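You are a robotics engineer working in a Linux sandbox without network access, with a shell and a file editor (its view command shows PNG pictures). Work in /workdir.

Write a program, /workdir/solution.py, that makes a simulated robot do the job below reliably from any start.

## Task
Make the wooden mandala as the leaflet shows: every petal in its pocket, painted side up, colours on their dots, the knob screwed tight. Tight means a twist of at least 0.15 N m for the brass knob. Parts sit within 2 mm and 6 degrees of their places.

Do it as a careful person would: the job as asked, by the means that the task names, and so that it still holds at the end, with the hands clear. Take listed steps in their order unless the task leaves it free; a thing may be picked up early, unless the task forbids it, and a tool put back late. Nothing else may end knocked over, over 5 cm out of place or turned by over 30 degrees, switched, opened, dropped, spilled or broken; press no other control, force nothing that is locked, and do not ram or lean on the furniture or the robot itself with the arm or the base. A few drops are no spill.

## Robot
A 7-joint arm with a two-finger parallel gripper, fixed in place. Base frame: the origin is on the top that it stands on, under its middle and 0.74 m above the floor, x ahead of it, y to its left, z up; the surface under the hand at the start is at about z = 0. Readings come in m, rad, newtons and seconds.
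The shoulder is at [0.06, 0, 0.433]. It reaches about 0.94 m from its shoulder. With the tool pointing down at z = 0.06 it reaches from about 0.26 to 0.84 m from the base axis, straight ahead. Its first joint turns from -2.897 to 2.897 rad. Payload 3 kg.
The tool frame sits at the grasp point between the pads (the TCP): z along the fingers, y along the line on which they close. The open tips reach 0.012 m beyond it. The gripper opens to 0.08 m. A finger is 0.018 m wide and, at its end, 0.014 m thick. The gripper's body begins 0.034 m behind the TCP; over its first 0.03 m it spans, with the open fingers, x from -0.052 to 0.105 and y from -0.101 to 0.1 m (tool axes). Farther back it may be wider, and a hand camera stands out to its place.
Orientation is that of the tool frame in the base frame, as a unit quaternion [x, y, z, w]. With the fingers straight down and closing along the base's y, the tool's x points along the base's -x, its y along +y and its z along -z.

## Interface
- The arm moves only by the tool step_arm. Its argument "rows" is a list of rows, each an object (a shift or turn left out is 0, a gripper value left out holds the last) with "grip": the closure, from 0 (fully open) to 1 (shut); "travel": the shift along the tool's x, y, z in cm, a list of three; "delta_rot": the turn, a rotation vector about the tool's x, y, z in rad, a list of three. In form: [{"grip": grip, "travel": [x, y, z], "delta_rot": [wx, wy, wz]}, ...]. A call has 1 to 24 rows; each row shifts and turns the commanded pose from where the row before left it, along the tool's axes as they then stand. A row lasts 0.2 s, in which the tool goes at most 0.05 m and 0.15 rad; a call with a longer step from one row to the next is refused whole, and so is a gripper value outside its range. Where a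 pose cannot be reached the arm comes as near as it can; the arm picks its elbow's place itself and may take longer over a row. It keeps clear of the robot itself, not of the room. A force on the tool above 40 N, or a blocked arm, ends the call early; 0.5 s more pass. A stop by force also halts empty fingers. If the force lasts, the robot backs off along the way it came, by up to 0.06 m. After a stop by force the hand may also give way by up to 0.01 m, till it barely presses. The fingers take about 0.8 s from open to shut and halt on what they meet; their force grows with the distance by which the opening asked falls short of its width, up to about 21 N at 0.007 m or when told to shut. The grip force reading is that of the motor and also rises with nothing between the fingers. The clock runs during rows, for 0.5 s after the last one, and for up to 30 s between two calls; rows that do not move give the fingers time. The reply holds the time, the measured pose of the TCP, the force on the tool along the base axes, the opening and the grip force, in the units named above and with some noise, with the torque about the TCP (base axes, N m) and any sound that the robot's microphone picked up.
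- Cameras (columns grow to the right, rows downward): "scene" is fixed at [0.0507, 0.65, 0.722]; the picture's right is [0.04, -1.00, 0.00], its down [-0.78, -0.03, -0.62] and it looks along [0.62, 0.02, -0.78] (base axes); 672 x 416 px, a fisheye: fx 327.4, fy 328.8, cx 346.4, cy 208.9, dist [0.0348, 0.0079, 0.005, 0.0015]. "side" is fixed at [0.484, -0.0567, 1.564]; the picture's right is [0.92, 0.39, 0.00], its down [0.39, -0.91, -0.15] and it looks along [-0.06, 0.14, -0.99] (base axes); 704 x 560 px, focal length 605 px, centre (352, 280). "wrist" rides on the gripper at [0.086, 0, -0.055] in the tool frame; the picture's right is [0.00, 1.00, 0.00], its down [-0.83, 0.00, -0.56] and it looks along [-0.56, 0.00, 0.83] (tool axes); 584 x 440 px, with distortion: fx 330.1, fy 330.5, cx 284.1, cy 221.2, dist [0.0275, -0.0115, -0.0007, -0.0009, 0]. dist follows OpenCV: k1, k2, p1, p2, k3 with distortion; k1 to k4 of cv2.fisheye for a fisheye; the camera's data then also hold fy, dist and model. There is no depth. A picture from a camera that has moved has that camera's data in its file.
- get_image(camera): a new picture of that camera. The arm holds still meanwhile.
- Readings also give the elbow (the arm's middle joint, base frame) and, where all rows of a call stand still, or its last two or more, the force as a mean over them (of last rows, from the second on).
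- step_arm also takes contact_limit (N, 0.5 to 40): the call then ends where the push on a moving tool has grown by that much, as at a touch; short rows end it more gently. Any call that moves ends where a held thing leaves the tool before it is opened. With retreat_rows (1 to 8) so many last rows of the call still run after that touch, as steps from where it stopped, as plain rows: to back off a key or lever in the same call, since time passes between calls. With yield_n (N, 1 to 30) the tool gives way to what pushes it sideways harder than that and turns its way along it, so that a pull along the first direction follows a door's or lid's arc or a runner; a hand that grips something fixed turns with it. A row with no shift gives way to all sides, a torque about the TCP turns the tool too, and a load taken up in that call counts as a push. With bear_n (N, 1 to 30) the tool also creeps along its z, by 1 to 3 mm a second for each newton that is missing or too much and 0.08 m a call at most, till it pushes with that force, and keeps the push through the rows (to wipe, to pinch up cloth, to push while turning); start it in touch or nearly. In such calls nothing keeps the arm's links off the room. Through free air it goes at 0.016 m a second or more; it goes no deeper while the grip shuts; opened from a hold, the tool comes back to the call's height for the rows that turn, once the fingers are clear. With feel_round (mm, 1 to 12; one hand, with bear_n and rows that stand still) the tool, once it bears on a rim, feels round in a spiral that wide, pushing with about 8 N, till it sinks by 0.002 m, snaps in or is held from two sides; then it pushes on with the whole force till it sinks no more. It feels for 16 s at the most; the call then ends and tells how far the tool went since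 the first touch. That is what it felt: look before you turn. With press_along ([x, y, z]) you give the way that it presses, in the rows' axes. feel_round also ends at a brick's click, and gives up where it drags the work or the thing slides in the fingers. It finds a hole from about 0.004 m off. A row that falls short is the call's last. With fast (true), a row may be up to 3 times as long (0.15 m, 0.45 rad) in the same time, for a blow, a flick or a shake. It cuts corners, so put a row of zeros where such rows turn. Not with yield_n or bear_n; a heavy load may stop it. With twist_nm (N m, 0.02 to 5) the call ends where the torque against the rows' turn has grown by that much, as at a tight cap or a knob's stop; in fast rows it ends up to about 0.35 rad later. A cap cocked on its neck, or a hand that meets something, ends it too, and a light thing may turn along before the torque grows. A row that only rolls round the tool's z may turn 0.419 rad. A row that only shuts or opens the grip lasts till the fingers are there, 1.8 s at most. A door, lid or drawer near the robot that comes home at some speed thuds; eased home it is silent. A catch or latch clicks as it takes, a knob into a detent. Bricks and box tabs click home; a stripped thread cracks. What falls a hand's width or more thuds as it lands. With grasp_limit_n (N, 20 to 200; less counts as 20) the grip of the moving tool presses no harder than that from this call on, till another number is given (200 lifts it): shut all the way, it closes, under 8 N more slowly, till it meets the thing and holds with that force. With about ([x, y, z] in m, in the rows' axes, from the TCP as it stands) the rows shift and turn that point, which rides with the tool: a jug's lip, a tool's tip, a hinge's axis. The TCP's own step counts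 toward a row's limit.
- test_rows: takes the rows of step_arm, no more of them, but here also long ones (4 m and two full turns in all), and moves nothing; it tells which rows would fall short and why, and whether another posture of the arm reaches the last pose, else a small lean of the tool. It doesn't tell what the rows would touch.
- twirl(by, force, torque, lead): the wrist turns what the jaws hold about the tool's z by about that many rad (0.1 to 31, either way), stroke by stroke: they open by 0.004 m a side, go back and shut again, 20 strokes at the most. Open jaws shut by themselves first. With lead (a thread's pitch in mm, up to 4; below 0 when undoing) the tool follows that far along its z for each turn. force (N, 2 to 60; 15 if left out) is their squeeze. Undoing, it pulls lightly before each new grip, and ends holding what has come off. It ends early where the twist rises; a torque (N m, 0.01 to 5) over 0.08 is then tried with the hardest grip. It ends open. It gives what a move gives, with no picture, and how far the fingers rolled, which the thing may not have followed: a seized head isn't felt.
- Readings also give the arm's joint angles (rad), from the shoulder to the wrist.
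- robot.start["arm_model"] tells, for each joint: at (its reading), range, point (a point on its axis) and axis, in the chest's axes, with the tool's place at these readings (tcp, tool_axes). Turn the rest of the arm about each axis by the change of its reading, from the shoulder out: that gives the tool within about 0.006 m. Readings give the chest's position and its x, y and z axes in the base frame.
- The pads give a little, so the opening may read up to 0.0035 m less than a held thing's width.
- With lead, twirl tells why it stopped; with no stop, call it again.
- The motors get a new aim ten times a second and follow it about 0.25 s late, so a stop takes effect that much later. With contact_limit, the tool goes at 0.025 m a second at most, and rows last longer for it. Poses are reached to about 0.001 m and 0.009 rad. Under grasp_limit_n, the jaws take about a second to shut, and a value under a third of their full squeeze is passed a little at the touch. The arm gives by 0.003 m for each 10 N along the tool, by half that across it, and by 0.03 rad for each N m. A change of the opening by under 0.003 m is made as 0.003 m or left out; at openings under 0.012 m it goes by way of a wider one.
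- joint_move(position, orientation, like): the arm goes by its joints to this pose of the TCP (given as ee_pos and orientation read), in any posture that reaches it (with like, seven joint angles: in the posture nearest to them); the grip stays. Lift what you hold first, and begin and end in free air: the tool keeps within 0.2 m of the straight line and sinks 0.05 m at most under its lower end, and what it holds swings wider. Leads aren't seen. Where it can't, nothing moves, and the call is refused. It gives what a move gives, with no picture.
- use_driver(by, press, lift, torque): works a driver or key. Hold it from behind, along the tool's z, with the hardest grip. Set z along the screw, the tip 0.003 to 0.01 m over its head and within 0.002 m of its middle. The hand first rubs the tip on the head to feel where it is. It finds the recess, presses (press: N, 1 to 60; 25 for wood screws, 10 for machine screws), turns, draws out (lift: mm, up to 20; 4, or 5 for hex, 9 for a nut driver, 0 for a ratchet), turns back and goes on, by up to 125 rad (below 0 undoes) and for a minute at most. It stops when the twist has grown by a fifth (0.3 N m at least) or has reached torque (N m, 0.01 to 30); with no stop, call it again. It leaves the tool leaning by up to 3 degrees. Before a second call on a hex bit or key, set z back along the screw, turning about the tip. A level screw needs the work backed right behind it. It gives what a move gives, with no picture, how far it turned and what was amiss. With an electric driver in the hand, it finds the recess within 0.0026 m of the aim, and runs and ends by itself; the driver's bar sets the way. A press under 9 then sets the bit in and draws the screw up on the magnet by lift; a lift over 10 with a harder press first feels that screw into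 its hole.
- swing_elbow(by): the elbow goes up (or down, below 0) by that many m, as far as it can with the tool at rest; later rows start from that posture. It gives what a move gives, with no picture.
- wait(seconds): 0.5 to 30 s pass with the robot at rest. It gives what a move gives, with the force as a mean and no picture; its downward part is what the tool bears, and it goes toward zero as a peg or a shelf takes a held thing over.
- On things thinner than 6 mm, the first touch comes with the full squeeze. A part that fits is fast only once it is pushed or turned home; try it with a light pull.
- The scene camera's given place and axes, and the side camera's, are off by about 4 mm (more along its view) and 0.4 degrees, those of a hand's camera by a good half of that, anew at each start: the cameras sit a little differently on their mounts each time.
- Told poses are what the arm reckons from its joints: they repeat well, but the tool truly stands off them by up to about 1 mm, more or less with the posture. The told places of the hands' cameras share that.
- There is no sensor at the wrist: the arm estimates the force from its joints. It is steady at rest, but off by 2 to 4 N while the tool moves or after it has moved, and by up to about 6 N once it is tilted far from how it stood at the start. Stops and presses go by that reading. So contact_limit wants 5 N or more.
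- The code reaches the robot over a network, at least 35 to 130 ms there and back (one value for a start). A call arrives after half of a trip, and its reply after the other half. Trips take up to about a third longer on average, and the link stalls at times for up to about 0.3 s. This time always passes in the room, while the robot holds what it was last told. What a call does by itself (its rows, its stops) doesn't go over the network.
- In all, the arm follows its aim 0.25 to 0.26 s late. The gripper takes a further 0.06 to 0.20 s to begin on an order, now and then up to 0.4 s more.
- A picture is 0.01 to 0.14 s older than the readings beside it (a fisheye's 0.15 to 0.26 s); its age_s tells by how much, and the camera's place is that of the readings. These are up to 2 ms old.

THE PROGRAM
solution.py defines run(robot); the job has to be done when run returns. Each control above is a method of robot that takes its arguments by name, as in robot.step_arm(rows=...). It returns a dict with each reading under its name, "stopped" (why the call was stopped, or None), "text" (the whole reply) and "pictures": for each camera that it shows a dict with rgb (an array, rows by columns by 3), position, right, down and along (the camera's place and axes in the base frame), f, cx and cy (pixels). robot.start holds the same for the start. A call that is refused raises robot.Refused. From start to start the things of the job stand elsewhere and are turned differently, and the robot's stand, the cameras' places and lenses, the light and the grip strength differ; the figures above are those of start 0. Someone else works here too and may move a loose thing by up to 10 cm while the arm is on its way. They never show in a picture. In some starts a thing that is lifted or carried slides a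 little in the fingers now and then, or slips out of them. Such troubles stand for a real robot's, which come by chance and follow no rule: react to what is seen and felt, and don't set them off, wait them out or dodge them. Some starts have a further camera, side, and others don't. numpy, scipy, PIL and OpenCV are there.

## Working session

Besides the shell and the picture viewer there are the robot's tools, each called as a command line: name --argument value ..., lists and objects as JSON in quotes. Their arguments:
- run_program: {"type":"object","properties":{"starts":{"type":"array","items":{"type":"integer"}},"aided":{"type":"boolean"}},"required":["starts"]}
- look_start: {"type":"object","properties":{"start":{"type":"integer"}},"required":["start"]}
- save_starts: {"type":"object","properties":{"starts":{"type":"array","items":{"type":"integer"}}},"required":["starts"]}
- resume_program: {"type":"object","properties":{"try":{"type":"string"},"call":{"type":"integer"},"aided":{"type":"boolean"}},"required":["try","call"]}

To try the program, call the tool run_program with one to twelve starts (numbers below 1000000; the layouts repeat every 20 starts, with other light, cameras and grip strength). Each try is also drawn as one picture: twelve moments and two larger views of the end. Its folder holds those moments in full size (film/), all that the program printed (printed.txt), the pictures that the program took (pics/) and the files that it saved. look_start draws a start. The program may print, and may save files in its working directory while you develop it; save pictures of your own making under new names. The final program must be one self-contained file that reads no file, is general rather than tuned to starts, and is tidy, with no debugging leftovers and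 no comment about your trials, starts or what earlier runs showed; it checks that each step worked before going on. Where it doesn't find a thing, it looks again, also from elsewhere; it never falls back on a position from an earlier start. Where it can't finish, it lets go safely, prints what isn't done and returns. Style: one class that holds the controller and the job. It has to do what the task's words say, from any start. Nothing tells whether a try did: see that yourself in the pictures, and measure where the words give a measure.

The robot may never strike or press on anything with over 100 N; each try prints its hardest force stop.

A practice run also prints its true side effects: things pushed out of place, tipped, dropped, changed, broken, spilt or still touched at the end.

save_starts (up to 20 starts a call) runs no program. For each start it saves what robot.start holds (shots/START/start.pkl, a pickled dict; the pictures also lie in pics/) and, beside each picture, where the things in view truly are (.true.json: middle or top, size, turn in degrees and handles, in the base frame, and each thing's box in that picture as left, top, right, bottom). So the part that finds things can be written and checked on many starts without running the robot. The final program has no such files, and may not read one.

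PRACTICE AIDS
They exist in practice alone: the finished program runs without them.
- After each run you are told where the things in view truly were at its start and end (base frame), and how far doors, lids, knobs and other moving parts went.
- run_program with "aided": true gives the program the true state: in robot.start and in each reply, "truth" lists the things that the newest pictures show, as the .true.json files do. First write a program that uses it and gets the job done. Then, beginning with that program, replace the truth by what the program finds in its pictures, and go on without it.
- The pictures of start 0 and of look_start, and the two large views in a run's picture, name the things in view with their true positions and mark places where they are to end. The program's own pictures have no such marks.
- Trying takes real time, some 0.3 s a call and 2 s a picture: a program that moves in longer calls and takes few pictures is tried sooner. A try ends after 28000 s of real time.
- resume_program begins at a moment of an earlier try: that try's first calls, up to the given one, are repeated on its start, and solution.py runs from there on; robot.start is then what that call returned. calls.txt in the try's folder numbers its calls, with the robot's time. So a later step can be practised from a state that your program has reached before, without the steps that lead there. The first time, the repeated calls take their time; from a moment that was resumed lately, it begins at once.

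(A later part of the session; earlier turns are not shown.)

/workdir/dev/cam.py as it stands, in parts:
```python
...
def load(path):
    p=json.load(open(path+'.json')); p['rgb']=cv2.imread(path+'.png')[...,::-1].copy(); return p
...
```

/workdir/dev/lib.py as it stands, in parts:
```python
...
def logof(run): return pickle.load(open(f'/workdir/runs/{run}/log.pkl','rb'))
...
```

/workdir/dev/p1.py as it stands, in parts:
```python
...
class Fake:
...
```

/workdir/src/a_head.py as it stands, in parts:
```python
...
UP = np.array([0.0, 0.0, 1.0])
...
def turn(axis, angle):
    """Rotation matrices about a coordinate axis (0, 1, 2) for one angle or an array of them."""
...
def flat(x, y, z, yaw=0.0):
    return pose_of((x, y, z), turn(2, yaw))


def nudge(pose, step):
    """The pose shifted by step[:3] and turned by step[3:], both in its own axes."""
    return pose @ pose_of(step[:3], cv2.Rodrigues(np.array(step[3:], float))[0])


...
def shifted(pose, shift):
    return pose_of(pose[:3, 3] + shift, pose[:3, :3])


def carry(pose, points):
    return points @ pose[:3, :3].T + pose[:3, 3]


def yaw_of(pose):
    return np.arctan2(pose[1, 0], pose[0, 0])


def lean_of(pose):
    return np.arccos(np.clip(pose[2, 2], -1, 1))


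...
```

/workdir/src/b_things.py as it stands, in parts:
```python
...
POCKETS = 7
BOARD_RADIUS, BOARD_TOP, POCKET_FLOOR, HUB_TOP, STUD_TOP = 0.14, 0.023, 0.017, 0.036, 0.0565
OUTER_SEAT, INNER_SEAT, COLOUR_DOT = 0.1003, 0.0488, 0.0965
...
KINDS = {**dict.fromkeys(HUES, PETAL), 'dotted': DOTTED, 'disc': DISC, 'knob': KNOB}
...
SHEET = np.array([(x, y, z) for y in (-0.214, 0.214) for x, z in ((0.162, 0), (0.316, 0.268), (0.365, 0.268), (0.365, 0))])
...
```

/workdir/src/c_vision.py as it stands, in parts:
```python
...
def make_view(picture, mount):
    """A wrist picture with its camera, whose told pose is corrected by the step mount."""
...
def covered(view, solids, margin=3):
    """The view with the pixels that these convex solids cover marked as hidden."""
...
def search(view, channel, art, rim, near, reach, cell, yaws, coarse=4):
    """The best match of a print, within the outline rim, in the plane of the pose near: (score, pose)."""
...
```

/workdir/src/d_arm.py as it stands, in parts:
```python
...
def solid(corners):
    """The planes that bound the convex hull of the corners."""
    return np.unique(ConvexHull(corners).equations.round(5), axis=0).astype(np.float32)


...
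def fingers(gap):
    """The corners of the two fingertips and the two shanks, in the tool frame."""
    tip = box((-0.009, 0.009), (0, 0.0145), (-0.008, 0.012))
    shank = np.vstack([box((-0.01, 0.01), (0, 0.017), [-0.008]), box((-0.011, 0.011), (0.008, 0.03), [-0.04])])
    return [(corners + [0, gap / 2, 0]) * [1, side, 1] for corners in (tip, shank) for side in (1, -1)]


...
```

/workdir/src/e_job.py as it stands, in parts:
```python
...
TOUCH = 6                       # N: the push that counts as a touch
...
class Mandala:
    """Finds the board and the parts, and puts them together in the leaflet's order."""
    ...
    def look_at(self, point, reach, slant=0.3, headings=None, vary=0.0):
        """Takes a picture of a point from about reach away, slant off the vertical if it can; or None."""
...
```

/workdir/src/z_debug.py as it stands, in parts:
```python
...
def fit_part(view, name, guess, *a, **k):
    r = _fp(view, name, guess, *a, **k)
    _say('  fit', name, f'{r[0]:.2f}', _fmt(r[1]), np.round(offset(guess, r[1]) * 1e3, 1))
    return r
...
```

```bash
cd /workdir; cat dev/show.py; cat > dev/tr.sh <<'E'
#!/bin/bash
# tr.sh run from to : condensed trace
sed -n "$2,$3p" /workdir/runs/$1/trace.txt | grep -v "travel.*= True\|track_board view = True\|^ *fit \|look_at.*= view" | sed 's/cpu.*//; s/ exact=True/*/; s/ exact=False//; s/{name=//; s/pose=//; s/ misses=/ m/; s/ F \[.*\] gap/ gap/; s/the force on the tool changed by as much.*/TOUCH/; s/ rise=.*//; s/^ *//' | tr '\n' ';' | sed 's/pic \([0-9]*\) call [0-9]*;/p\1 /g' | tr ';' '\n' | cut -c1-${W:-170}
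E
chmod +x dev/tr.sh; dev/tr.sh 036_start200 992 1130 | head -70
```

```text
exec(open('/workdir/dev/lib.py').read())
ims=[]; L=None; cur=None
for a in sys.argv[1:]:
    if '_' in a: L=logof(a)
    else: ims.append(np.asarray(L[int(a)][2]['rgb']))
sheet(ims,min(3,len(ims)))
DROP knob <475.9 105.9 108.0 y173.2 l179.8> from board 0.056
shut 0.0 28.1
- travel [ 0.651  0.634  0.006  2.288 -0.007  0.215  0.781] = False  
< put_down = True  
< relay = None  
< turn_over = None  
> locate knob @840.3
p112 - note_parts view True knob = None dotted(463,94) knob(470,112) 
> study knob <469.7 111.7 -0.2 y0.0 l0.0> m1} @843.1
p113 body 1 0.96 [458.6  99.2  39.2] <462.4 98.3 31.7 y8.8 l27.5>
p114 body 2 0.81 [457.8 100.2  38.1] <461.4 99.2 30.4 y4.5 l26.0>
p115 body 3 0.79 [459.8 100.   33.8] <456.4 101.0 41.5 y-3.1 l155.8>
< study = None knob <463.1 99.1 26.0 y-3.1 l24.2>* m1} 
< locate = knob <463.1 99.1 26.0 y-3.1 l24.2>* m0}  
> turn_over knob <463.1 99.1 26.0 y-3.1 l24.2>* m0} @852.8
> relay knob <463.1 99.1 26.0 y-3.1 l24.2>* m0} @852.8
< relay = None  
< turn_over = None  
> locate knob @852.8
p116 - note_parts view True knob = None knob(463,99) 
> study knob <463.1 99.1 26.0 y-3.1 l24.2> m2} @856.1
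p117 body 1 0.96 [460.8 102.6  34. ] <456.7 96.0 37.5 y144.0 l113.8>
p118 body 2 0.88 [460.7  99.8  33.9] <455.9 100.0 40.9 y84.7 l145.6>
< study = None knob <465.5 99.5 26.9 y84.7 l34.4>* m2} 
< locate = knob <465.5 99.5 26.9 y84.7 l34.4>* m1}  
> turn_over knob <465.5 99.5 26.9 y84.7 l34.4>* m1} @863.8
> relay knob <465.5 99.5 26.9 y84.7 l34.4>* m1} @863.8
< relay = None  
< turn_over = None  
> locate knob @863.8
p119 - note_parts view True knob = None knob(466,100) 
> study knob <465.5 99.5 26.9 y84.7 l34.4> m3} @867.6
p120 body 1 0.96 [456.3  96.2  39.6] <461.0 102.6 36.5 y-38.9 l68.5>
p121 body 2 0.81 [460.1  99.6  34.2] <455.2 100.5 41.1 y81.6 l144.5>
p122 body 3 0.78 [459.9  99.8  34.4] <454.8 101.0 41.0 y89.3 l141.7>
< study = None knob <465.1 98.6 27.7 y89.3 l38.3>* m3} 
< locate = knob <465.1 98.6 27.7 y89.3 l38.3>* m2}  
> turn_over knob <465.1 98.6 27.7 y89.3 l38.3>* m2} @875.1
> relay knob <465.1 98.6 27.7 y89.3 l38.3>* m2} @875.1
< relay = None  
< turn_over = None  
> locate knob @875.1
> survey knob @875.1
p123 - note_parts view True knob = None knob(465,99) 
p124 - note_parts view True knob = None knob(465,99) 
p125 - note_parts view True knob = None knob(465,99) 
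p126 - note_parts view True knob = None knob(465,99) 
posture off [ 0.21 -0.01 -0.21  0.    0.01 -0.   -0.01] [-0.48  0.06  0.37  2.7  -0.1   1.29 -0.02]
p127 - note_parts view True knob = None knob(465,99) 
p128 - note_parts view True knob = None knob(465,99) 
- look_at [-0.105 -0.15  -0.   ] 0.34 = None  
posture off [ 0.24 -0.   -0.22  0.01 -0.06 -0.01  0.08] [-0.94 -0.07 -0.    2.72  2.52 -0.3   1.21]
p129 - note_parts view True knob = None knob(465,99) 
p130 - note_parts view True knob = None knob(465,99) 
p131 - note_parts view True knob = None knob(465,99) 
p132 - note_parts view True knob = None knob(465,99) 
p133 - note_parts view True knob = None knob(465,99) dotted(544,-76) 
p134 - note_parts view True knob = None knob(465,99) dotted(544,-76) 
p135 - note_parts view True knob = None knob(465,99) dotted(544,-76) 
p136 - note_parts view True knob = None knob(465,99) dotted(544,-76) dotted(613,-7) 
```

```bash
cd /workdir; dev/tr.sh 036_start201 696 800 | head -40; echo; dev/tr.sh 036_start203 648 800 | head -50
```

```text
DROP disc <302.2 -29.6 74.1 y-38.5 l179.9> from board 0.001
shut 0.0 32.8
- close_in <302.0 -29.9 72.3 y-38.8 l179.9> = False [-3.81 10.66  8.29  5.39  6.17 -2.86] 
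< insert = False  
> locate disc @620.9
p79 - note_parts view True disc = None knob*(178,-225) dotted(363,-6) disc(301,-31) disc(323,65) 
> study disc <301.1 -31.4 -0.1 y0.0 l0.0> m1} @626.2
p80 body 1 0.82 [218.7 -57.8  48.6] <218.2 -63.8 48.3 y175.4 l87.3>
p81 body 2 0.87 [208.7 -75.8  23.4] <210.0 -81.4 21.6 y-167.8 l72.3>
< study = None disc <207.4 -70.2 31.3 y-167.8 l107.7>* m1} 
< locate = disc <207.4 -70.2 31.3 y-167.8 l107.7>* m0}  
> turn_over disc <207.4 -70.2 31.3 y-167.8 l107.7>* m0} @629.8
> relay disc <207.4 -70.2 31.3 y-167.8 l107.7>* m0} @629.8
< relay = None  
< turn_over = None  
> locate disc @629.8
p82 - note_parts view True disc = None knob*(178,-225) dotted(363,-6) disc(207,-70) disc(323,65) 
> study disc <323.2 65.2 -0.1 y0.0 l0.0> m1} @632.3
p83 body 1 0.62 [283.1  68.5  29.6] <288.7 70.3 30.9 y-72.7 l101.9>
p84 body 2 0.44 [278.2  66.   26.8] <280.7 66.7 21.5 y-0.2 l25.9>
p85 body 3 0.54 [278.   65.9  26.8] <280.2 66.8 21.3 y-2.9 l23.1>
p86 body 4 0.43 [277.4  66.1  26.7] <279.8 66.9 21.2 y7.3 l24.7>
< study = None disc <275.0 65.4 32.1 y7.3 l155.3>* m1} 
< locate = disc <275.0 65.4 32.1 y7.3 l155.3>* m0}  
> turn_over disc <275.0 65.4 32.1 y7.3 l155.3>* m0} @641.4
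> relay disc <275.0 65.4 32.1 y7.3 l155.3>* m0} @641.4
< relay = None  
< turn_over = None  
> locate disc @641.4
p87 - note_parts view True disc = None knob*(178,-225) dotted(363,-6) disc(207,-70) disc(275,65) 
> study disc <275.0 65.4 32.1 y7.3 l155.3> m2} @645.9
p88 body 1 0.67 [281.4  68.6  31.1] <286.2 71.0 33.9 y-60.9 l117.7>
posture off [ 0.06  0.   -0.1   0.02  0.12 -0.   -0.15] [ 0.49  0.25 -0.49  2.73 -2.56 -0.22  0.48]
p89 body 2 0.46 [280.5  66.6  25.5] <275.2 66.0 22.6 y96.8 l61.4>
p90 body 3 0.57 [279.2  67.6  24.1] <273.8 67.1 21.6 y92.2 l64.9>
p91 body 4 0.43 [277.6  66.2  26.1] <281.4 67.2 21.6 y2.9 l41.6>
< study = None disc <273.7 65.2 28.2 y2.9 l138.4>* m2} 
< locate = disc <273.7 65.2 28.2 y2.9 l138.4>* m1}  
> turn_over disc <273.7 65.2 28.2 y2.9 l138.4>* m1} @657.7
> relay disc <273.7 65.2 28.2 y2.9 l138.4>* m1} @657.7

DROP disc <403.9 -22.6 73.6 y173.9 l179.8> from board 0.0
shut 0.0 27.2
- close_in <403.8 -22.7 71.9 y173.7 l179.9> = False [-5.58  3.94  2.01  1.09  3.47 -3.92] 
< insert = False  
> locate disc @579.6
p72 - note_parts view True disc = None knob*(191,-213) disc(403,-23) disc(308,-34) 
> study disc <402.6 -23.2 -0.0 y0.0 l0.0> m1} @582.6
p73 body 1 0.90 [436.8  45.4  71.6] <431.9 48.6 72.9 y56.4 l102.8>
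p74 body 2 0.52 [455.9  61.1  31.1] <451.3 64.6 32.8 y50.2 l106.1>
p75 body 3 0.62 [455.   61.6  31. ] <459.5 58.1 29.1 y-128.8 l71.5>
p76 body 4 0.49 [454.4  61.9  29.1] <452.2 63.2 23.7 y5.6 l26.3>
< study = None disc <456.7 60.5 34.5 y5.6 l153.7>* m1} 
< locate = disc <456.7 60.5 34.5 y5.6 l153.7>* m0}  
> turn_over disc <456.7 60.5 34.5 y5.6 l153.7>* m0} @591.9
> relay disc <456.7 60.5 34.5 y5.6 l153.7>* m0} @591.9
< relay = None  
< turn_over = None  
> locate disc @591.9
p77 - note_parts view True disc = None knob*(191,-213) disc(457,60) disc(308,-34) 
> study disc <308.1 -34.4 -0.0 y0.0 l0.0> m1} @594.5
p78 body 1 0.62 [309.4   8.9  27. ] <312.0 14.1 25.6 y-24.0 l76.7>
p79 body 2 0.60 [309.9   9.3  26.4] <307.3 4.1 27.6 y154.9 l100.9>
p80 body 3 0.51 [312.1  14.1  26.7] <310.9 10.8 21.8 y-2.2 l36.4>
posture off [-0.04  0.    0.1  -0.03 -0.22 -0.    0.27] [ 0.06  0.38 -0.27  2.63 -2.53 -0.17 -2.05]
p81 body 4 0.43 [310.    9.4  26.8] <307.4 4.1 27.8 y152.8 l99.2>
< study = None disc <307.4 4.0 29.0 y154.0 l90.0>* m1} 
< locate = disc <307.4 4.0 29.0 y154.0 l90.0>* m0}  
> turn_over disc <307.4 4.0 29.0 y154.0 l90.0>* m0} @603.9
- plan_roll disc <307.4 4.0 29.0 y154.0 l90.0>* m0} = None  
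> relay disc <307.4 4.0 29.0 y154.0 l90.0>* m0} @603.9
< relay = None  
< turn_over = None  
> locate disc @603.9
p82 - note_parts view True disc = None knob*(191,-213) disc(457,60) disc(307,4) 
> study disc <307.4 4.0 29.0 y154.0 l90.0> m2} @608.4
p83 body 1 0.71 [311.3  11.3  30.5] <312.1 14.0 25.2 y-0.3 l27.8>
p84 body 2 0.69 [311.1  11.1  30.2] <311.9 13.7 24.9 y-0.3 l27.7>
p85 body 3 0.58 [311.3  11.5  31.3] <312.1 14.2 26.0 y-3.1 l28.2>
p86 body 4 0.49 [311.2  11.4  31.2] <311.9 14.1 25.9 y-1.2 l27.8>
< study = None disc <310.5 8.7 36.5 y-1.2 l152.2>* m2} 
< locate = disc <310.5 8.7 36.5 y-1.2 l152.2>* m1}  
> turn_over disc <310.5 8.7 36.5 y-1.2 l152.2>* m1} @618.8
> relay disc <310.5 8.7 36.5 y-1.2 l152.2>* m1} @618.8
> pick_up disc <310.5 8.7 36.5 y-1.2 l152.2>* m1} {cost=3.97 grip=<0.6 -2.2 1.6 y-155.1 l28.2> width=0.05696 opening=0.06996 pose=<279.6 214.4 26.3 y43.8 l152.2>
p87 - note_parts view True disc = None knob*(191,-213) disc(457,60) disc(310,9) 
- confirm disc <310.5 8.7 36.5 y-1.2 l152.2> m1} view = False  
< pick_up = False  
< relay = None  
< turn_over = None  
> locate disc @630.4
```

```bash
cd /workdir; dev/tr.sh 036_start209 535 700 | head -50; echo ...;  dev/tr.sh 036_start209 880 1000 | head -30; cd dev; python show.py 036_start200 112 116 036_start201 79 036_start203 72 77 036_start209 70
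```

```text
> fit dotted @454.1
> locate dotted @454.1
< locate = dotted <112.7 526.4 -0.1 y-41.4 l0.0>* m0}  
- next_step dotted <112.7 526.4 -0.1 y-41.4 l0.0>* m0} = {cost=2.14 grip=<1.5 0.0 19.6 y-0.0 l180.0> width=0.023 opening=0.036 pose=<272.1 131.7 17.0 y-128.4 l0.0>
> pick_up dotted <112.7 526.4 -0.1 y-41.4 l0.0>* m0} {cost=2.14 grip=<1.5 0.0 19.6 y-0.0 l180.0> width=0.023 opening=0.036 pose=<272.1 131.7 17.0 y-128.4 l0.0>
p60 - confirm dotted <112.5 526.5 -0.1 y-41.4 l0.0>* m0} view = True  
shut 0.0225 27.1
< pick_up = True <-1.5 0.0 19.2 y-0.2 l179.7> 
> insert {cost=2.14 grip=<1.5 0.0 19.6 y-0.0 l180.0> width=0.023 opening=0.036 <272.1 131.7 17.0 y-128.4 l0.0>
p61 - track_held view = True <-2.6 -0.4 19.2 y0.0 l178.7> world <273.1 132.2 69.3 y-128.3 l1.3> 
call 343 step_arm [0.271, 0.1298, 0.0613] gap 0.0225 26.7 stopped in row 9: TOUCH
call 344 step_arm [0.2706, 0.1298, 0.0613] gap 0.0225 27.1 stopped in row 2: TOUCH
- feel_to <270.3 130.2 48.9 y-128.4 l178.7> = False  
- close_in <270.3 130.2 43.9 y-128.4 l178.7> = False [ 0.35 -0.37 17.38 -0.7  -4.36 -0.25] 
p62 - track_held view = True <-2.4 -0.1 20.0 y0.0 l179.0> world <271.9 132.4 68.9 y-128.4 l0.8> 
call 348 step_arm [0.2704, 0.1302, 0.0615] gap 0.0225 27.6 stopped in row 9: TOUCH
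call 349 step_arm [0.2708, 0.1301, 0.0615] gap 0.0225 27.0 stopped in row 2: TOUCH
- feel_to <270.1 130.1 49.1 y-128.4 l179.0> = False  
- close_in <270.1 130.1 44.1 y-128.4 l179.0> = False [ 0.68  0.05 17.37  3.26  3.65 -0.11] 
p63 - track_held view = True <-2.7 -0.7 19.6 y0.0 l179.0> world <271.9 131.5 68.7 y-128.4 l0.2> 
call 353 step_arm [0.2692, 0.13, 0.0612] gap 0.0225 27.2 stopped in row 9: TOUCH
call 354 step_arm [0.2695, 0.1298, 0.0612] gap 0.0225 27.6 stopped in row 2: TOUCH
- feel_to <269.5 129.6 49.2 y-128.4 l179.0> = False  
- close_in <269.5 129.6 44.2 y-128.4 l179.0> = False [-0.02  0.18 17.04 -6.03 -1.85 -0.1 ] 
p64 - track_held view = True <-2.9 -0.6 19.7 y0.0 l179.0> world <271.8 131.4 68.9 y-128.4 l0.4> 
call 358 step_arm [0.2701, 0.1306, 0.0614] gap 0.0225 27.1 stopped in row 9: TOUCH
call 359 step_arm [0.2705, 0.1305, 0.0613] gap 0.0225 27.3 stopped in row 2: TOUCH
- feel_to <270.3 130.5 49.3 y-128.4 l179.0> = False  
- close_in <270.3 130.5 44.3 y-128.4 l179.0> = False [ 0.23 -0.05 17.02  2.46  2.24 -0.59] 
p65 - track_held view = True <-2.8 -0.2 19.8 y0.1 l179.1> world <271.9 132.5 69.2 y-128.5 l0.4> 
call 363 step_arm [0.2707, 0.1303, 0.0612] gap 0.0225 27.2 stopped in row 9: TOUCH
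call 364 step_arm [0.2711, 0.1302, 0.0611] gap 0.0225 27.0 stopped in row 2: TOUCH
- feel_to <270.5 129.6 49.4 y-128.4 l179.1> = False  
- close_in <270.5 129.6 44.4 y-128.4 l179.1> = False [ 0.6   0.62 16.73  3.26  5.55  0.3 ] 
p66 - track_held view = True <-2.7 -0.3 19.7 y0.0 l179.1> world <271.9 131.2 69.4 y-128.4 l0.4> 
call 368 step_arm [0.2697, 0.1305, 0.0612] gap 0.0225 27.0 stopped in row 9: TOUCH
call 369 step_arm [0.2701, 0.1303, 0.0612] gap 0.0225 26.9 stopped in row 2: TOUCH
- feel_to <269.5 130.4 49.2 y-128.4 l179.1> = False  
- close_in <269.5 130.4 44.2 y-128.4 l179.1> = False [ 0.56 -0.1  17.03 -3.43 -6.45  0.32] 
p67 - track_held view = True <-2.7 -0.6 19.4 y0.1 l179.2> world <271.0 132.4 68.9 y-128.5 l0.3> 
call 373 step_arm [0.2688, 0.1297, 0.0614] gap 0.0225 27.1 stopped in row 9: TOUCH
call 374 step_arm [0.2692, 0.1295, 0.0614] gap 0.0225 26.8 stopped in row 2: TOUCH
- feel_to <269.1 129.3 49.0 y-128.4 l179.2> = False  
- close_in <269.1 129.3 44.0 y-128.4 l179.2> = False [ 0.09  0.19 17.42  1.48  1.19  3.41] 
p68 - track_held view = True <-2.7 -0.4 19.3 y0.0 l179.3> world <270.6 130.8 68.8 y-128.5 l0.3> 
call 378 step_arm [0.2701, 0.1311, 0.0614] gap 0.0225 27.1 stopped in row 9: TOUCH
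call 379 step_arm [0.2704, 0.1309, 0.0614] gap 0.0225 27.3 stopped in row 2: TOUCH
- feel_to <270.6 131.0 49.0 y-128.4 l179.3> = False  
- close_in <270.6 131.0 44.0 y-128.4 l179.3> = False [-0.16 -0.07 17.42  1.36  1.86 -0.05] 
< insert = False  
...
< insert = False  
> lay_aside @730.5
> put_down <368.1 -29.8 -0.1 y-128.7 l0.0> @730.5
call 557 step_arm [0.3666, -0.0318, 0.0185] gap 0.0225 27.3 stopped in row 6: TOUCH
< put_down = True  
< lay_aside = None  
> locate dotted @741.1
p99 - note_parts view False dotted = None dotted(415,358) disc*(344,-285) knob(541,-125) dotted(441,-222) dotted(269,128) dotted(395,484) dotted*(368,-30) 
< locate = dotted <368.3 -30.1 -0.1 y-129.0 l0.0>* m0}  
- next_step dotted <368.3 -30.1 -0.1 y-129.0 l0.0>* m0} = {cost=2.314 grip=<1.5 0.0 19.6 y180.0 l180.0> width=0.023 opening=0.036 pose=<271.6 131.9 17.1 y-128.5 l0.0>
> pick_up dotted <368.3 -30.1 -0.1 y-129.0 l0.0>* m0} {cost=2.314 grip=<1.5 0.0 19.6 y180.0 l180.0> width=0.023 opening=0.036 pose=<271.6 131.9 17.1 y-128.5 l0.0>
p100 - confirm dotted <368.1 -30.3 -0.1 y-129.1 l0.0>* m0} view = True  
shut 0.0225 27.2
< pick_up = True <1.3 0.0 18.8 y179.8 l179.7> 
> insert {cost=2.314 grip=<1.5 0.0 19.6 y180.0 l180.0> width=0.023 opening=0.036 <271.6 131.9 17.1 y-128.5 l0.0>
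DROP dotted <299.2 103.2 84.9 y51.1 l179.7> from board 0.067
shut 0.0 19.5
- travel [ 0.824  0.459  0.002  2.682  2.288 -0.001  0.781] = False  
< insert = False  
> locate dotted @761.2
p101 - note_parts view True dotted = None dotted(415,358) disc*(344,-285) knob(541,-125) dotted(441,-222) dotted*(253,129) dotted(395,484) dotted(297,98) 
> study dotted <296.8 97.6 -0.1 y0.0 l0.0> m1} @764.4
posture off [ 0.04  0.   -0.06 -0.01  0.11  0.01 -0.12] [ 0.21  0.43  0.32  2.55  2.54 -0.23  0.92]
p102 body 1 0.79 [294.2 124.7  52.2] <286.0 121.3 49.0 y99.0 l69.8>
p103 body 2 0.66 [289.3 125.5  46.8] <281.0 122.5 43.4 y98.1 l69.0>
posture off [ 0.02 -0.01  0.01  0.03 -0.11  0.01  0.13] [ 0.48  0.34  0.26  2.74  2.27 -0.12 -0.97]
p104 body 3 0.40 [276.9 126.1  29.4] <274.1 123.9 20.6 y77.0 l22.1>
p105 body 4 0.34 [276.1 125.   31.9] <274.9 122.4 22.9 y73.2 l17.5>
< study = None dotted <296.8 97.6 -0.1 y0.0 l0.0> m1} 
< locate = dotted <253.3 129.0 23.0 y-114.0 l0.0>* m0}  
```

View /workdir/v/a.png

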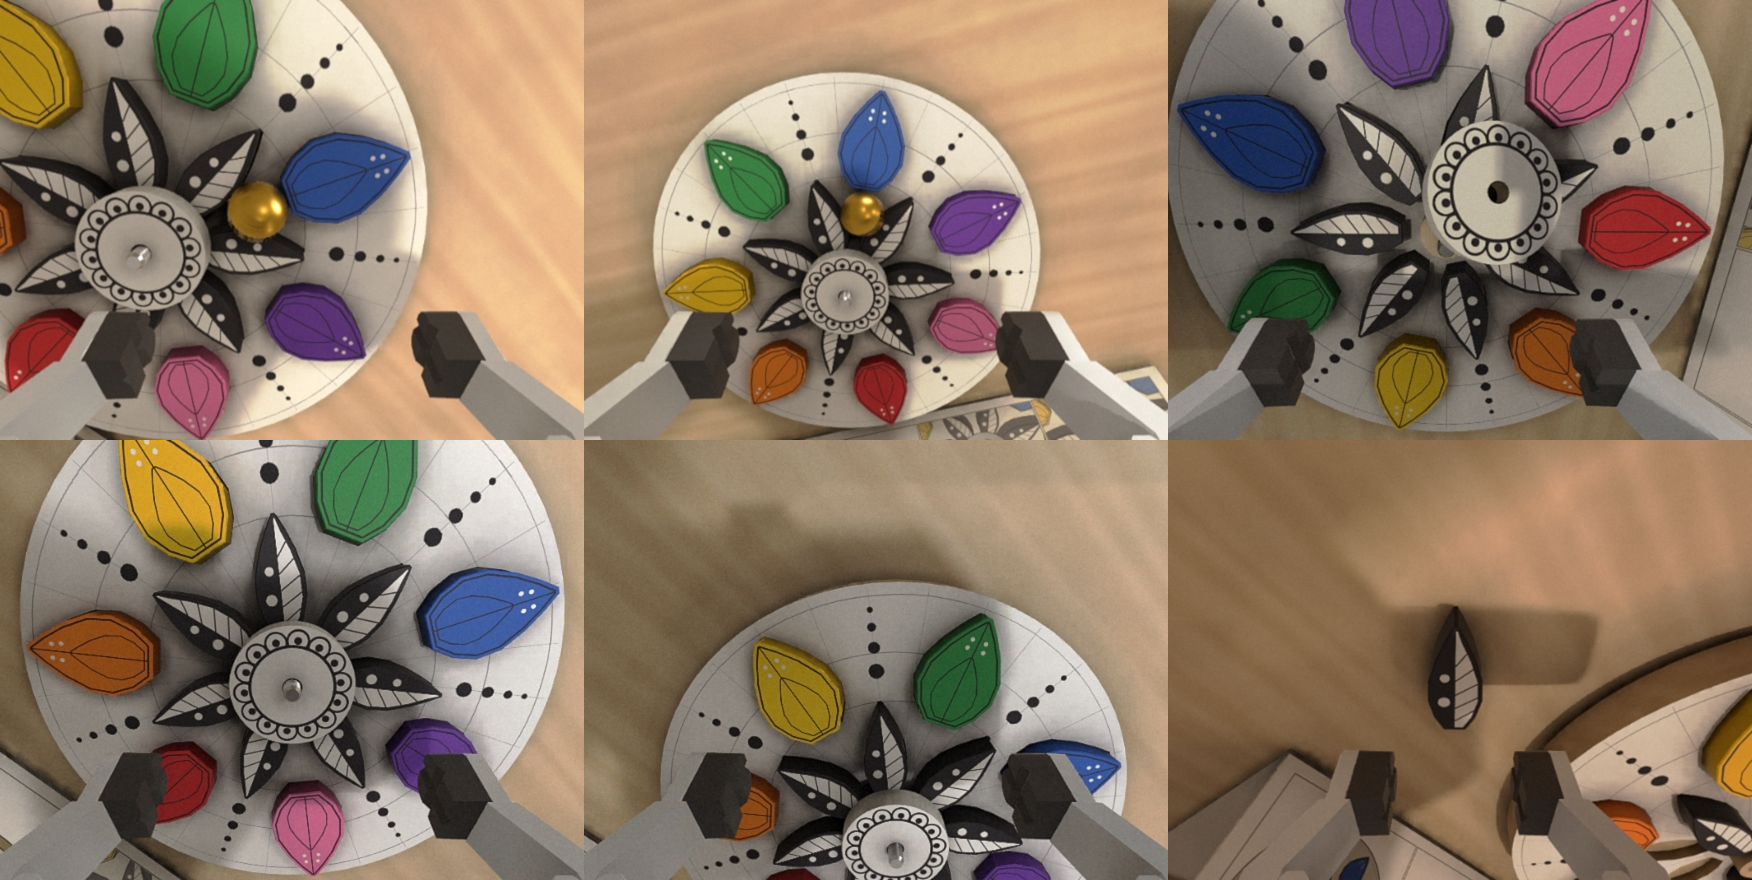

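```bash
cd /workdir; dev/tr.sh 036_start209 493 534 | head -50; cd dev; python show.py 036_start209 56 61 101 102 103 104
```

```text
DROP dotted <269.6 128.1 88.3 y-128.0 l179.1> from board 0.053
shut 0.0 20.2
< insert = False  
> locate dotted @409.2
< locate = dotted <394.0 482.8 -0.1 y76.3 l0.0>* m0}  
- next_step dotted <394.0 482.8 -0.1 y76.3 l0.0>* m0} = {cost=2.068 grip=<1.5 0.0 19.6 y180.0 l180.0> width=0.023 opening=0.036 pose=<346.3 191.0 17.1 y25.9 l0.0>
> pick_up dotted <394.0 482.8 -0.1 y76.3 l0.0>* m0} {cost=2.068 grip=<1.5 0.0 19.6 y180.0 l180.0> width=0.023 opening=0.036 pose=<346.3 191.0 17.1 y25.9 l0.0>
p56 - confirm dotted <393.7 483.1 -0.1 y76.5 l0.0>* m0} view = True  
shut 0.0225 26.7
DROP dotted <394.4 484.0 36.2 y-103.6 l179.8> from board 0.327
shut 0.0 18.7
< pick_up = False  
> locate dotted @427.4
< locate = dotted <351.0 623.1 -0.1 y148.6 l0.0>* m0}  
- next_step dotted <351.0 623.1 -0.1 y148.6 l0.0>* m0} = {cost=2.103 grip=<1.5 0.0 19.6 y180.0 l180.0> width=0.023 opening=0.036 pose=<313.1 217.3 17.0 y77.3 l0.0>
> pick_up dotted <351.0 623.1 -0.1 y148.6 l0.0>* m0} {cost=2.103 grip=<1.5 0.0 19.6 y180.0 l180.0> width=0.023 opening=0.036 pose=<313.1 217.3 17.0 y77.3 l0.0>
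p57 - confirm dotted <350.8 623.3 -0.1 y148.5 l0.0>* m0} view = True  
shut 0.0225 27.2
< pick_up = True <1.1 0.0 18.8 y179.9 l179.8> 
> insert {cost=2.103 grip=<1.5 0.0 19.6 y180.0 l180.0> width=0.023 opening=0.036 <313.1 217.3 17.0 y77.3 l0.0>
p58 - track_held view = True <0.1 -0.3 18.8 y179.6 l179.7> world <313.9 218.0 69.8 y77.7 l0.5> 
- close_in <312.9 217.7 43.3 y-103.1 l179.7> = True [-0.35  0.6   0.26 -0.72 -0.38 -0.56] 
< insert = True  
> verify dotted <-10.9 47.6 17.0 y102.9 l0.0> filled=False} @454.1
p59 - sits dotted <-10.9 47.6 17.0 y102.9 l0.0> filled=True} view = True  
< verify = True  
< fit = True  
```

View /workdir/v/a.png

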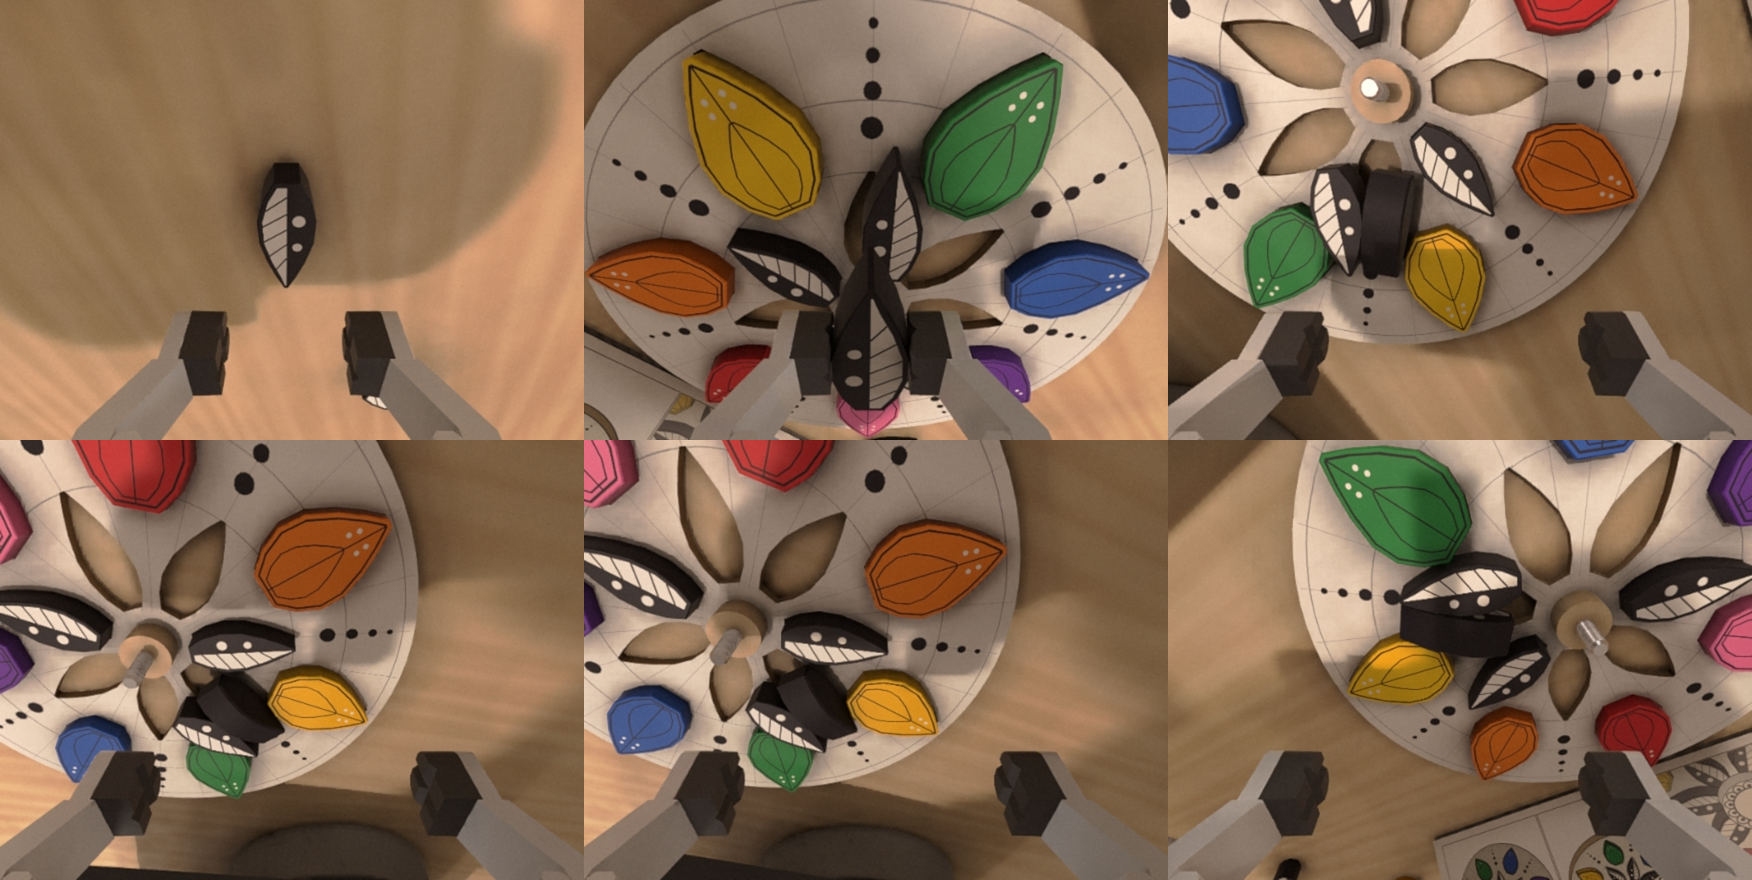

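```bash
cd /workdir/dev; cat > rj.py <<'E'
from lib import *
import re
from p1 import Fake
def rebuild(run,pic):
    """job state at a picture, from the trace"""
    L=logof(run) if not isinstance(run,tuple) else run[1]; run=run[0] if isinstance(run,tuple) else run
    T=open(f'/workdir/runs/{run}/trace.txt').read().split('\n'); j=Mandala(Fake())
    P=lambda m:flat(float(m[0])/1e3,float(m[1])/1e3,float(m[2])/1e3,np.radians(float(m[3])))
    pat=r'<(\S+) (\S+) (\S+) y(\S+) l\S+>'
    for l in T:
        if l.strip().startswith(f'pic {pic} call'): break
        if '< calibrate' in l:
            j.mount=np.array(re.search(r'None \[(.*?)\]',l).group(1).split(),float)/1e3; j.board=P(re.search(pat,l).groups()); j.level=j.board[2,3]
            names=re.findall(r"'(\w+)'",l)
            places=[(c,2*k+1,OUTER_SEAT,POCKET_FLOOR) for k,c in enumerate(names)]+[('dotted',2*k,INNER_SEAT,POCKET_FLOOR) for k in range(7)]+[('disc',.5,0,HUB_TOP),('knob',0,0,.048)]
            j.seats=[SimpleNamespace(name=name, pose=flat(0, 0, 0, k * np.pi / POCKETS) @ flat(radius, 0, z), filled=False) for name,k,radius,z in places]
        if '- track_board view = True' in l: j.board=P(re.search(pat,l).groups())
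        if '> verify' in l:
            p=P(re.search(pat,l).groups()); seat=min(j.seats,key=lambda s:np.linalg.norm(s.pose[:3,3]-p[:3,3]))
        if '< verify' in l: seat.filled='True' in l
        if l.startswith('UNSEAT'):
            p=P(re.search(pat,l).groups()); min(j.seats,key=lambda s:np.linalg.norm(s.pose[:3,3]-p[:3,3])).filled=False
    lay=pickle.load(open('layouts.pkl','rb'))[int(run.split('start')[1])%20][1]; j.table=flat(*j.board[:2,3],j.level,yaw_of(lay))
    j.walls=j.stand+[solid(carry(j.table,SHEET))]
    j.reading=L[pic][1]
    view=covered(make_view(L[pic][2],j.mount),[carry(j.tool,c) for c in fingers(j.gap)],4)
    t=L[pic][3] or []; t=t['things'] if isinstance(t,dict) else t
    return j,view,t
def stray(j,t,name):
    S=[(j.board@s.pose)[:3,3]+KINDS[s.name].height/2*UP for s in j.seats if s.filled]
    return [(x['centre'],x['yaw'],x['tilt']) for x in t if name in x['name'] and np.linalg.norm(np.array(x['centre'][:2])-j.board[:2,3])<.19 and all(np.linalg.norm(x['centre']-s)>.003 for s in S)]
E
cat > h1.py <<'E'
from rj import *
def hunt(view, masked, name, near, reach):
    part = KINDS[name]
    yaws = np.arange(0, 2 * np.pi / part.repeats, 2 * np.pi / 42)
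    sc, pose = max((search(masked, grey, part.art, part.outline, shifted(near, h * UP), reach, 0.0015, yaws, 2.5) for h in (0.01, 0.022, 0.034, 0.046)), key=lambda m:m[0])
    tilts = [pose]+[nudge(pose, np.r_[0,0,0, 0.45 * turn(2, k*np.pi/3)[:,0]]) for k in range(6)]
    fits = [fit_part(view, name, search(view, grey, part.art, part.outline, tilted, 0.012, 0.001, (-0.12,0,0.12), 3)[1], (.005,.005,.012,.3,.3,.2), (8,4,2)) for tilted in tilts]
    return sc,max(fits, key=lambda m:m[0]),[round(f[0],2) for f in fits]
if __name__=='__main__':
  for run,name,pics in (('036_start201','disc',range(79,88)),('036_start203','disc',(72,73,74,77,150,200,300)),('036_start209','dotted',(61,101,102,103,104,105))):
    L=logof(run)
    for p in pics:
        if p>=len(L): continue
        j,v,t=rebuild((run,L),p); t0=time.time()
        m=covered(v,[carry(j.board@s.pose,KINDS[name].body) for s in j.seats if s.filled and s.name==name],1)
        sc,(sh,pose),al=hunt(v,m,name,j.board,.15)
        print(run,p,f'{sc:.2f} {sh:.2f}',al,np.round(carry(pose,np.array([0,0,KINDS[name].height/2]))*1e3),round(np.degrees(lean_of(pose))),stray(j,t,name),f'{time.time()-t0:.1f}s')
E
export OMP_NUM_THREADS=1 OPENBLAS_NUM_THREADS=1; python h1.py
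```

```text
036_start201 79 0.48 1.00 [np.float64(0.42), np.float64(0.22), np.float64(0.21), np.float64(0.41), np.float64(1.0), np.float64(0.33), np.float64(0.26)] [321.  -6.  52.] 24 [([0.321, -0.007, 0.052], -146.0, 24)] 0.5s
036_start201 80 0.49 1.00 [np.float64(0.5), np.float64(0.41), np.float64(0.37), np.float64(0.79), np.float64(1.0), np.float64(0.65), np.float64(0.35)] [321.  -6.  52.] 24 [([0.321, -0.007, 0.052], -146.0, 24)] 0.5s
036_start201 81 0.47 1.00 [np.float64(0.44), np.float64(0.24), np.float64(0.23), np.float64(0.69), np.float64(1.0), np.float64(0.72), np.float64(0.36)] [321.  -6.  51.] 24 [([0.321, -0.007, 0.052], -146.0, 24)] 0.4s
036_start201 82 0.34 0.22 [np.float64(0.21), np.float64(0.22), np.float64(0.19), np.float64(0.19), np.float64(0.15), np.float64(0.17), np.float64(0.21)] [323.  65.  28.] 27 [([0.321, -0.007, 0.052], -146.0, 24)] 0.4s
036_start201 83 0.34 0.29 [np.float64(0.25), np.float64(0.18), np.float64(0.19), np.float64(0.29), np.float64(0.23), np.float64(0.26), np.float64(0.28)] [352.  49.  31.] 30 [([0.321, -0.007, 0.052], -146.0, 24)] 0.4s
036_start201 84 0.37 0.51 [np.float64(0.22), np.float64(0.19), np.float64(0.24), np.float64(0.51), np.float64(0.38), np.float64(0.24), np.float64(0.17)] [317.  -7.  47.] 25 [([0.321, -0.007, 0.052], -146.0, 24)] 0.4s
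036_start201 85 0.34 0.50 [np.float64(0.23), np.float64(0.15), np.float64(0.2), np.float64(0.5), np.float64(0.49), np.float64(0.23), np.float64(0.16)] [321.  -5.  53.] 25 [([0.321, -0.007, 0.052], -146.0, 24)] 0.5s
036_start201 86 0.33 0.27 [np.float64(0.27), np.float64(0.27), np.float64(0.23), np.float64(0.21), np.float64(0.27), np.float64(0.26), np.float64(0.2)] [388. -19.  30.] 2 [([0.321, -0.007, 0.052], -146.0, 24)] 0.4s
036_start201 87 0.37 1.00 [np.float64(0.35), np.float64(0.24), np.float64(0.27), np.float64(0.44), np.float64(1.0), np.float64(0.99), np.float64(0.27)] [321.  -6.  51.] 24 [([0.321, -0.007, 0.052], -146.0, 24)] 0.4s
036_start203 72 0.39 0.43 [np.float64(0.38), np.float64(0.43), np.float64(0.31), np.float64(0.17), np.float64(0.35), np.float64(0.24), np.float64(0.42)] [407. -20.  32.] 15 [([0.404, -0.022, 0.042], -58.0, 0)] 0.4s
036_start203 73 0.40 0.47 [np.float64(0.38), np.float64(0.46), np.float64(0.34), np.float64(0.19), np.float64(0.37), np.float64(0.28), np.float64(0.47)] [409. -24.  33.] 23 [([0.404, -0.022, 0.042], -58.0, 0)] 0.4s
036_start203 74 0.39 0.97 [np.float64(0.97), np.float64(0.22), np.float64(0.25), np.float64(0.39), np.float64(0.33), np.float64(0.28), np.float64(0.27)] [404. -22.  42.] 0 [([0.404, -0.022, 0.042], -58.0, 0)] 0.4s
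036_start203 77 0.44 0.39 [np.float64(0.39), np.float64(0.26), np.float64(0.22), np.float64(0.18), np.float64(0.25), np.float64(0.26), np.float64(0.31)] [418. -20.  28.] 0 [([0.404, -0.022, 0.042], -58.0, 0)] 0.4s
036_start203 150 0.35 0.26 [np.float64(0.19), np.float64(0.14), np.float64(0.21), np.float64(0.26), np.float64(0.21), np.float64(0.22), np.float64(0.2)] [322. -73.  26.] 31 [([0.404, -0.022, 0.042], -58.0, 0)] 0.4s
036_start203 200 0.41 0.48 [np.float64(0.48), np.float64(0.28), np.float64(0.29), np.float64(0.31), np.float64(0.24), np.float64(0.22), np.float64(0.23)] [394. -16.  29.] 0 [([0.404, -0.022, 0.042], -58.0, 0)] 0.4s
036_start203 300 0.41 0.42 [np.float64(0.39), np.float64(0.27), np.float64(0.42), np.float64(0.23), np.float64(0.38), np.float64(0.27), np.float64(0.34)] [403. -20.  36.] 17 [([0.404, -0.022, 0.042], -58.0, 0)] 0.4s
036_start209 61 0.85 0.94 [np.float64(0.94), np.float64(0.54), np.float64(0.94), np.float64(0.94), np.float64(0.94), np.float64(0.46), np.float64(0.37)] [259. 128.  32.] 1 [([0.258, 0.128, 0.033], -130.0, 0), ([0.272, 0.132, 0.079], -128.0, 1)] 0.6s
036_start209 101 0.83 1.00 [np.float64(1.0), np.float64(1.0), np.float64(0.56), np.float64(1.0), np.float64(1.0), np.float64(1.0), np.float64(1.0)] [253. 129.  32.] 1 [([0.253, 0.13, 0.033], -114.0, 0), ([0.27, 0.117, 0.034], -130.0, 94)] 0.6s
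036_start209 102 0.80 0.99 [np.float64(0.98), np.float64(0.47), np.float64(0.38), np.float64(0.57), np.float64(0.99), np.float64(0.44), np.float64(0.43)] [252. 130.  31.] 1 [([0.253, 0.13, 0.033], -114.0, 0), ([0.27, 0.117, 0.034], -130.0, 94)] 0.6s
036_start209 103 0.81 1.00 [np.float64(1.0), np.float64(0.37), np.float64(0.35), np.float64(0.59), np.float64(1.0), np.float64(0.45), np.float64(0.44)] [252. 130.  31.] 1 [([0.253, 0.13, 0.033], -114.0, 0), ([0.27, 0.117, 0.034], -130.0, 94)] 0.6s
036_start209 104 0.88 1.00 [np.float64(1.0), np.float64(0.94), np.float64(1.0), np.float64(1.0), np.float64(0.99), np.float64(0.98), np.float64(0.98)] [253. 130.  33.] 1 [([0.253, 0.13, 0.033], -114.0, 0), ([0.27, 0.117, 0.034], -130.0, 94)] 0.6s
036_start209 105 0.81 1.00 [np.float64(1.0), np.float64(0.56), np.float64(0.32), np.float64(0.63), np.float64(1.0), np.float64(1.0), np.float64(1.0)] [252. 129.  31.] 1 [([0.253, 0.13, 0.033], -114.0, 0), ([0.27, 0.117, 0.034], -130.0, 94)] 0.6s
```

```bash
cd /workdir; ls; ls dev src; wc -l src/*; cat dev/mk.sh; ls runs | tail -20
```

```text
__pycache__
dev
pics
runs
shots
solution.py
src
start0
v
dev:
EXP.py
EXP_drops.py
EXP_probe.py
EXP_tumble.py
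RUN
b1.py
b2.py
b3.py
b4.py
b5.py
ba18.pkl
cal18.pkl
cam.py
crop.py
ev.sh
exp_head.py
foot.pkl
h1.py
k1.py
k10.py
k2.py
k3.py
k4.py
k5.py
k6.py
k7.py
k8.py
k9.py
kin.py
knobs.pkl
layouts.pkl
leafs.pkl
lib.py
m18.py
mk.sh
o1.txt
o2.txt
p1.py
p2.py
p3.py
p4.py
p5.py
p6.py
p7.py
pocket0.npy
pocket1.npy
prints.pkl
probe.pkl
q1.py
q2.py
q3.py
rj.py
s1.py
s2.py
s3.py
sheet.py
show.py
t1.py
t10.py
t11.py
t12.py
t13.py
t2.py
t3.py
t4.py
t5.py
t6.py
t7.py
t8.py
t9.py
tr.sh
u1.py
u10.py
u11.py
u2.py
u3.py
u4.py
u5.py
u6.py
u7.py
u8.py
u9.py
w1.py
w2.py
w3.py
w4.py
w5.py
w6.py
w7.py
w8.py

src:
a_head.py
b_things.py
c_vision.py
d_arm.py
e_job.py
z_debug.py
   83 src/a_head.py
  123 src/b_things.py
  343 src/c_vision.py
  296 src/d_arm.py
  866 src/e_job.py
   91 src/z_debug.py
 1802 total
#!/bin/bash
cd /workdir/src
if [ "$1" = final ]; then cat [a-y]_*.py > ../solution.py; else cat [a-z]_*.py > ../solution.py; fi
python -m py_compile ../solution.py && wc -l ../solution.py
033_start122
034_start125
034_start126
034_start127
034_start128
034_start131
034_start132
034_start133
034_start134
034_start136
034_start137
034_start138
034_start139
035_start128
036_start200
036_start201
036_start203
036_start204
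036_start209
036_start210
```

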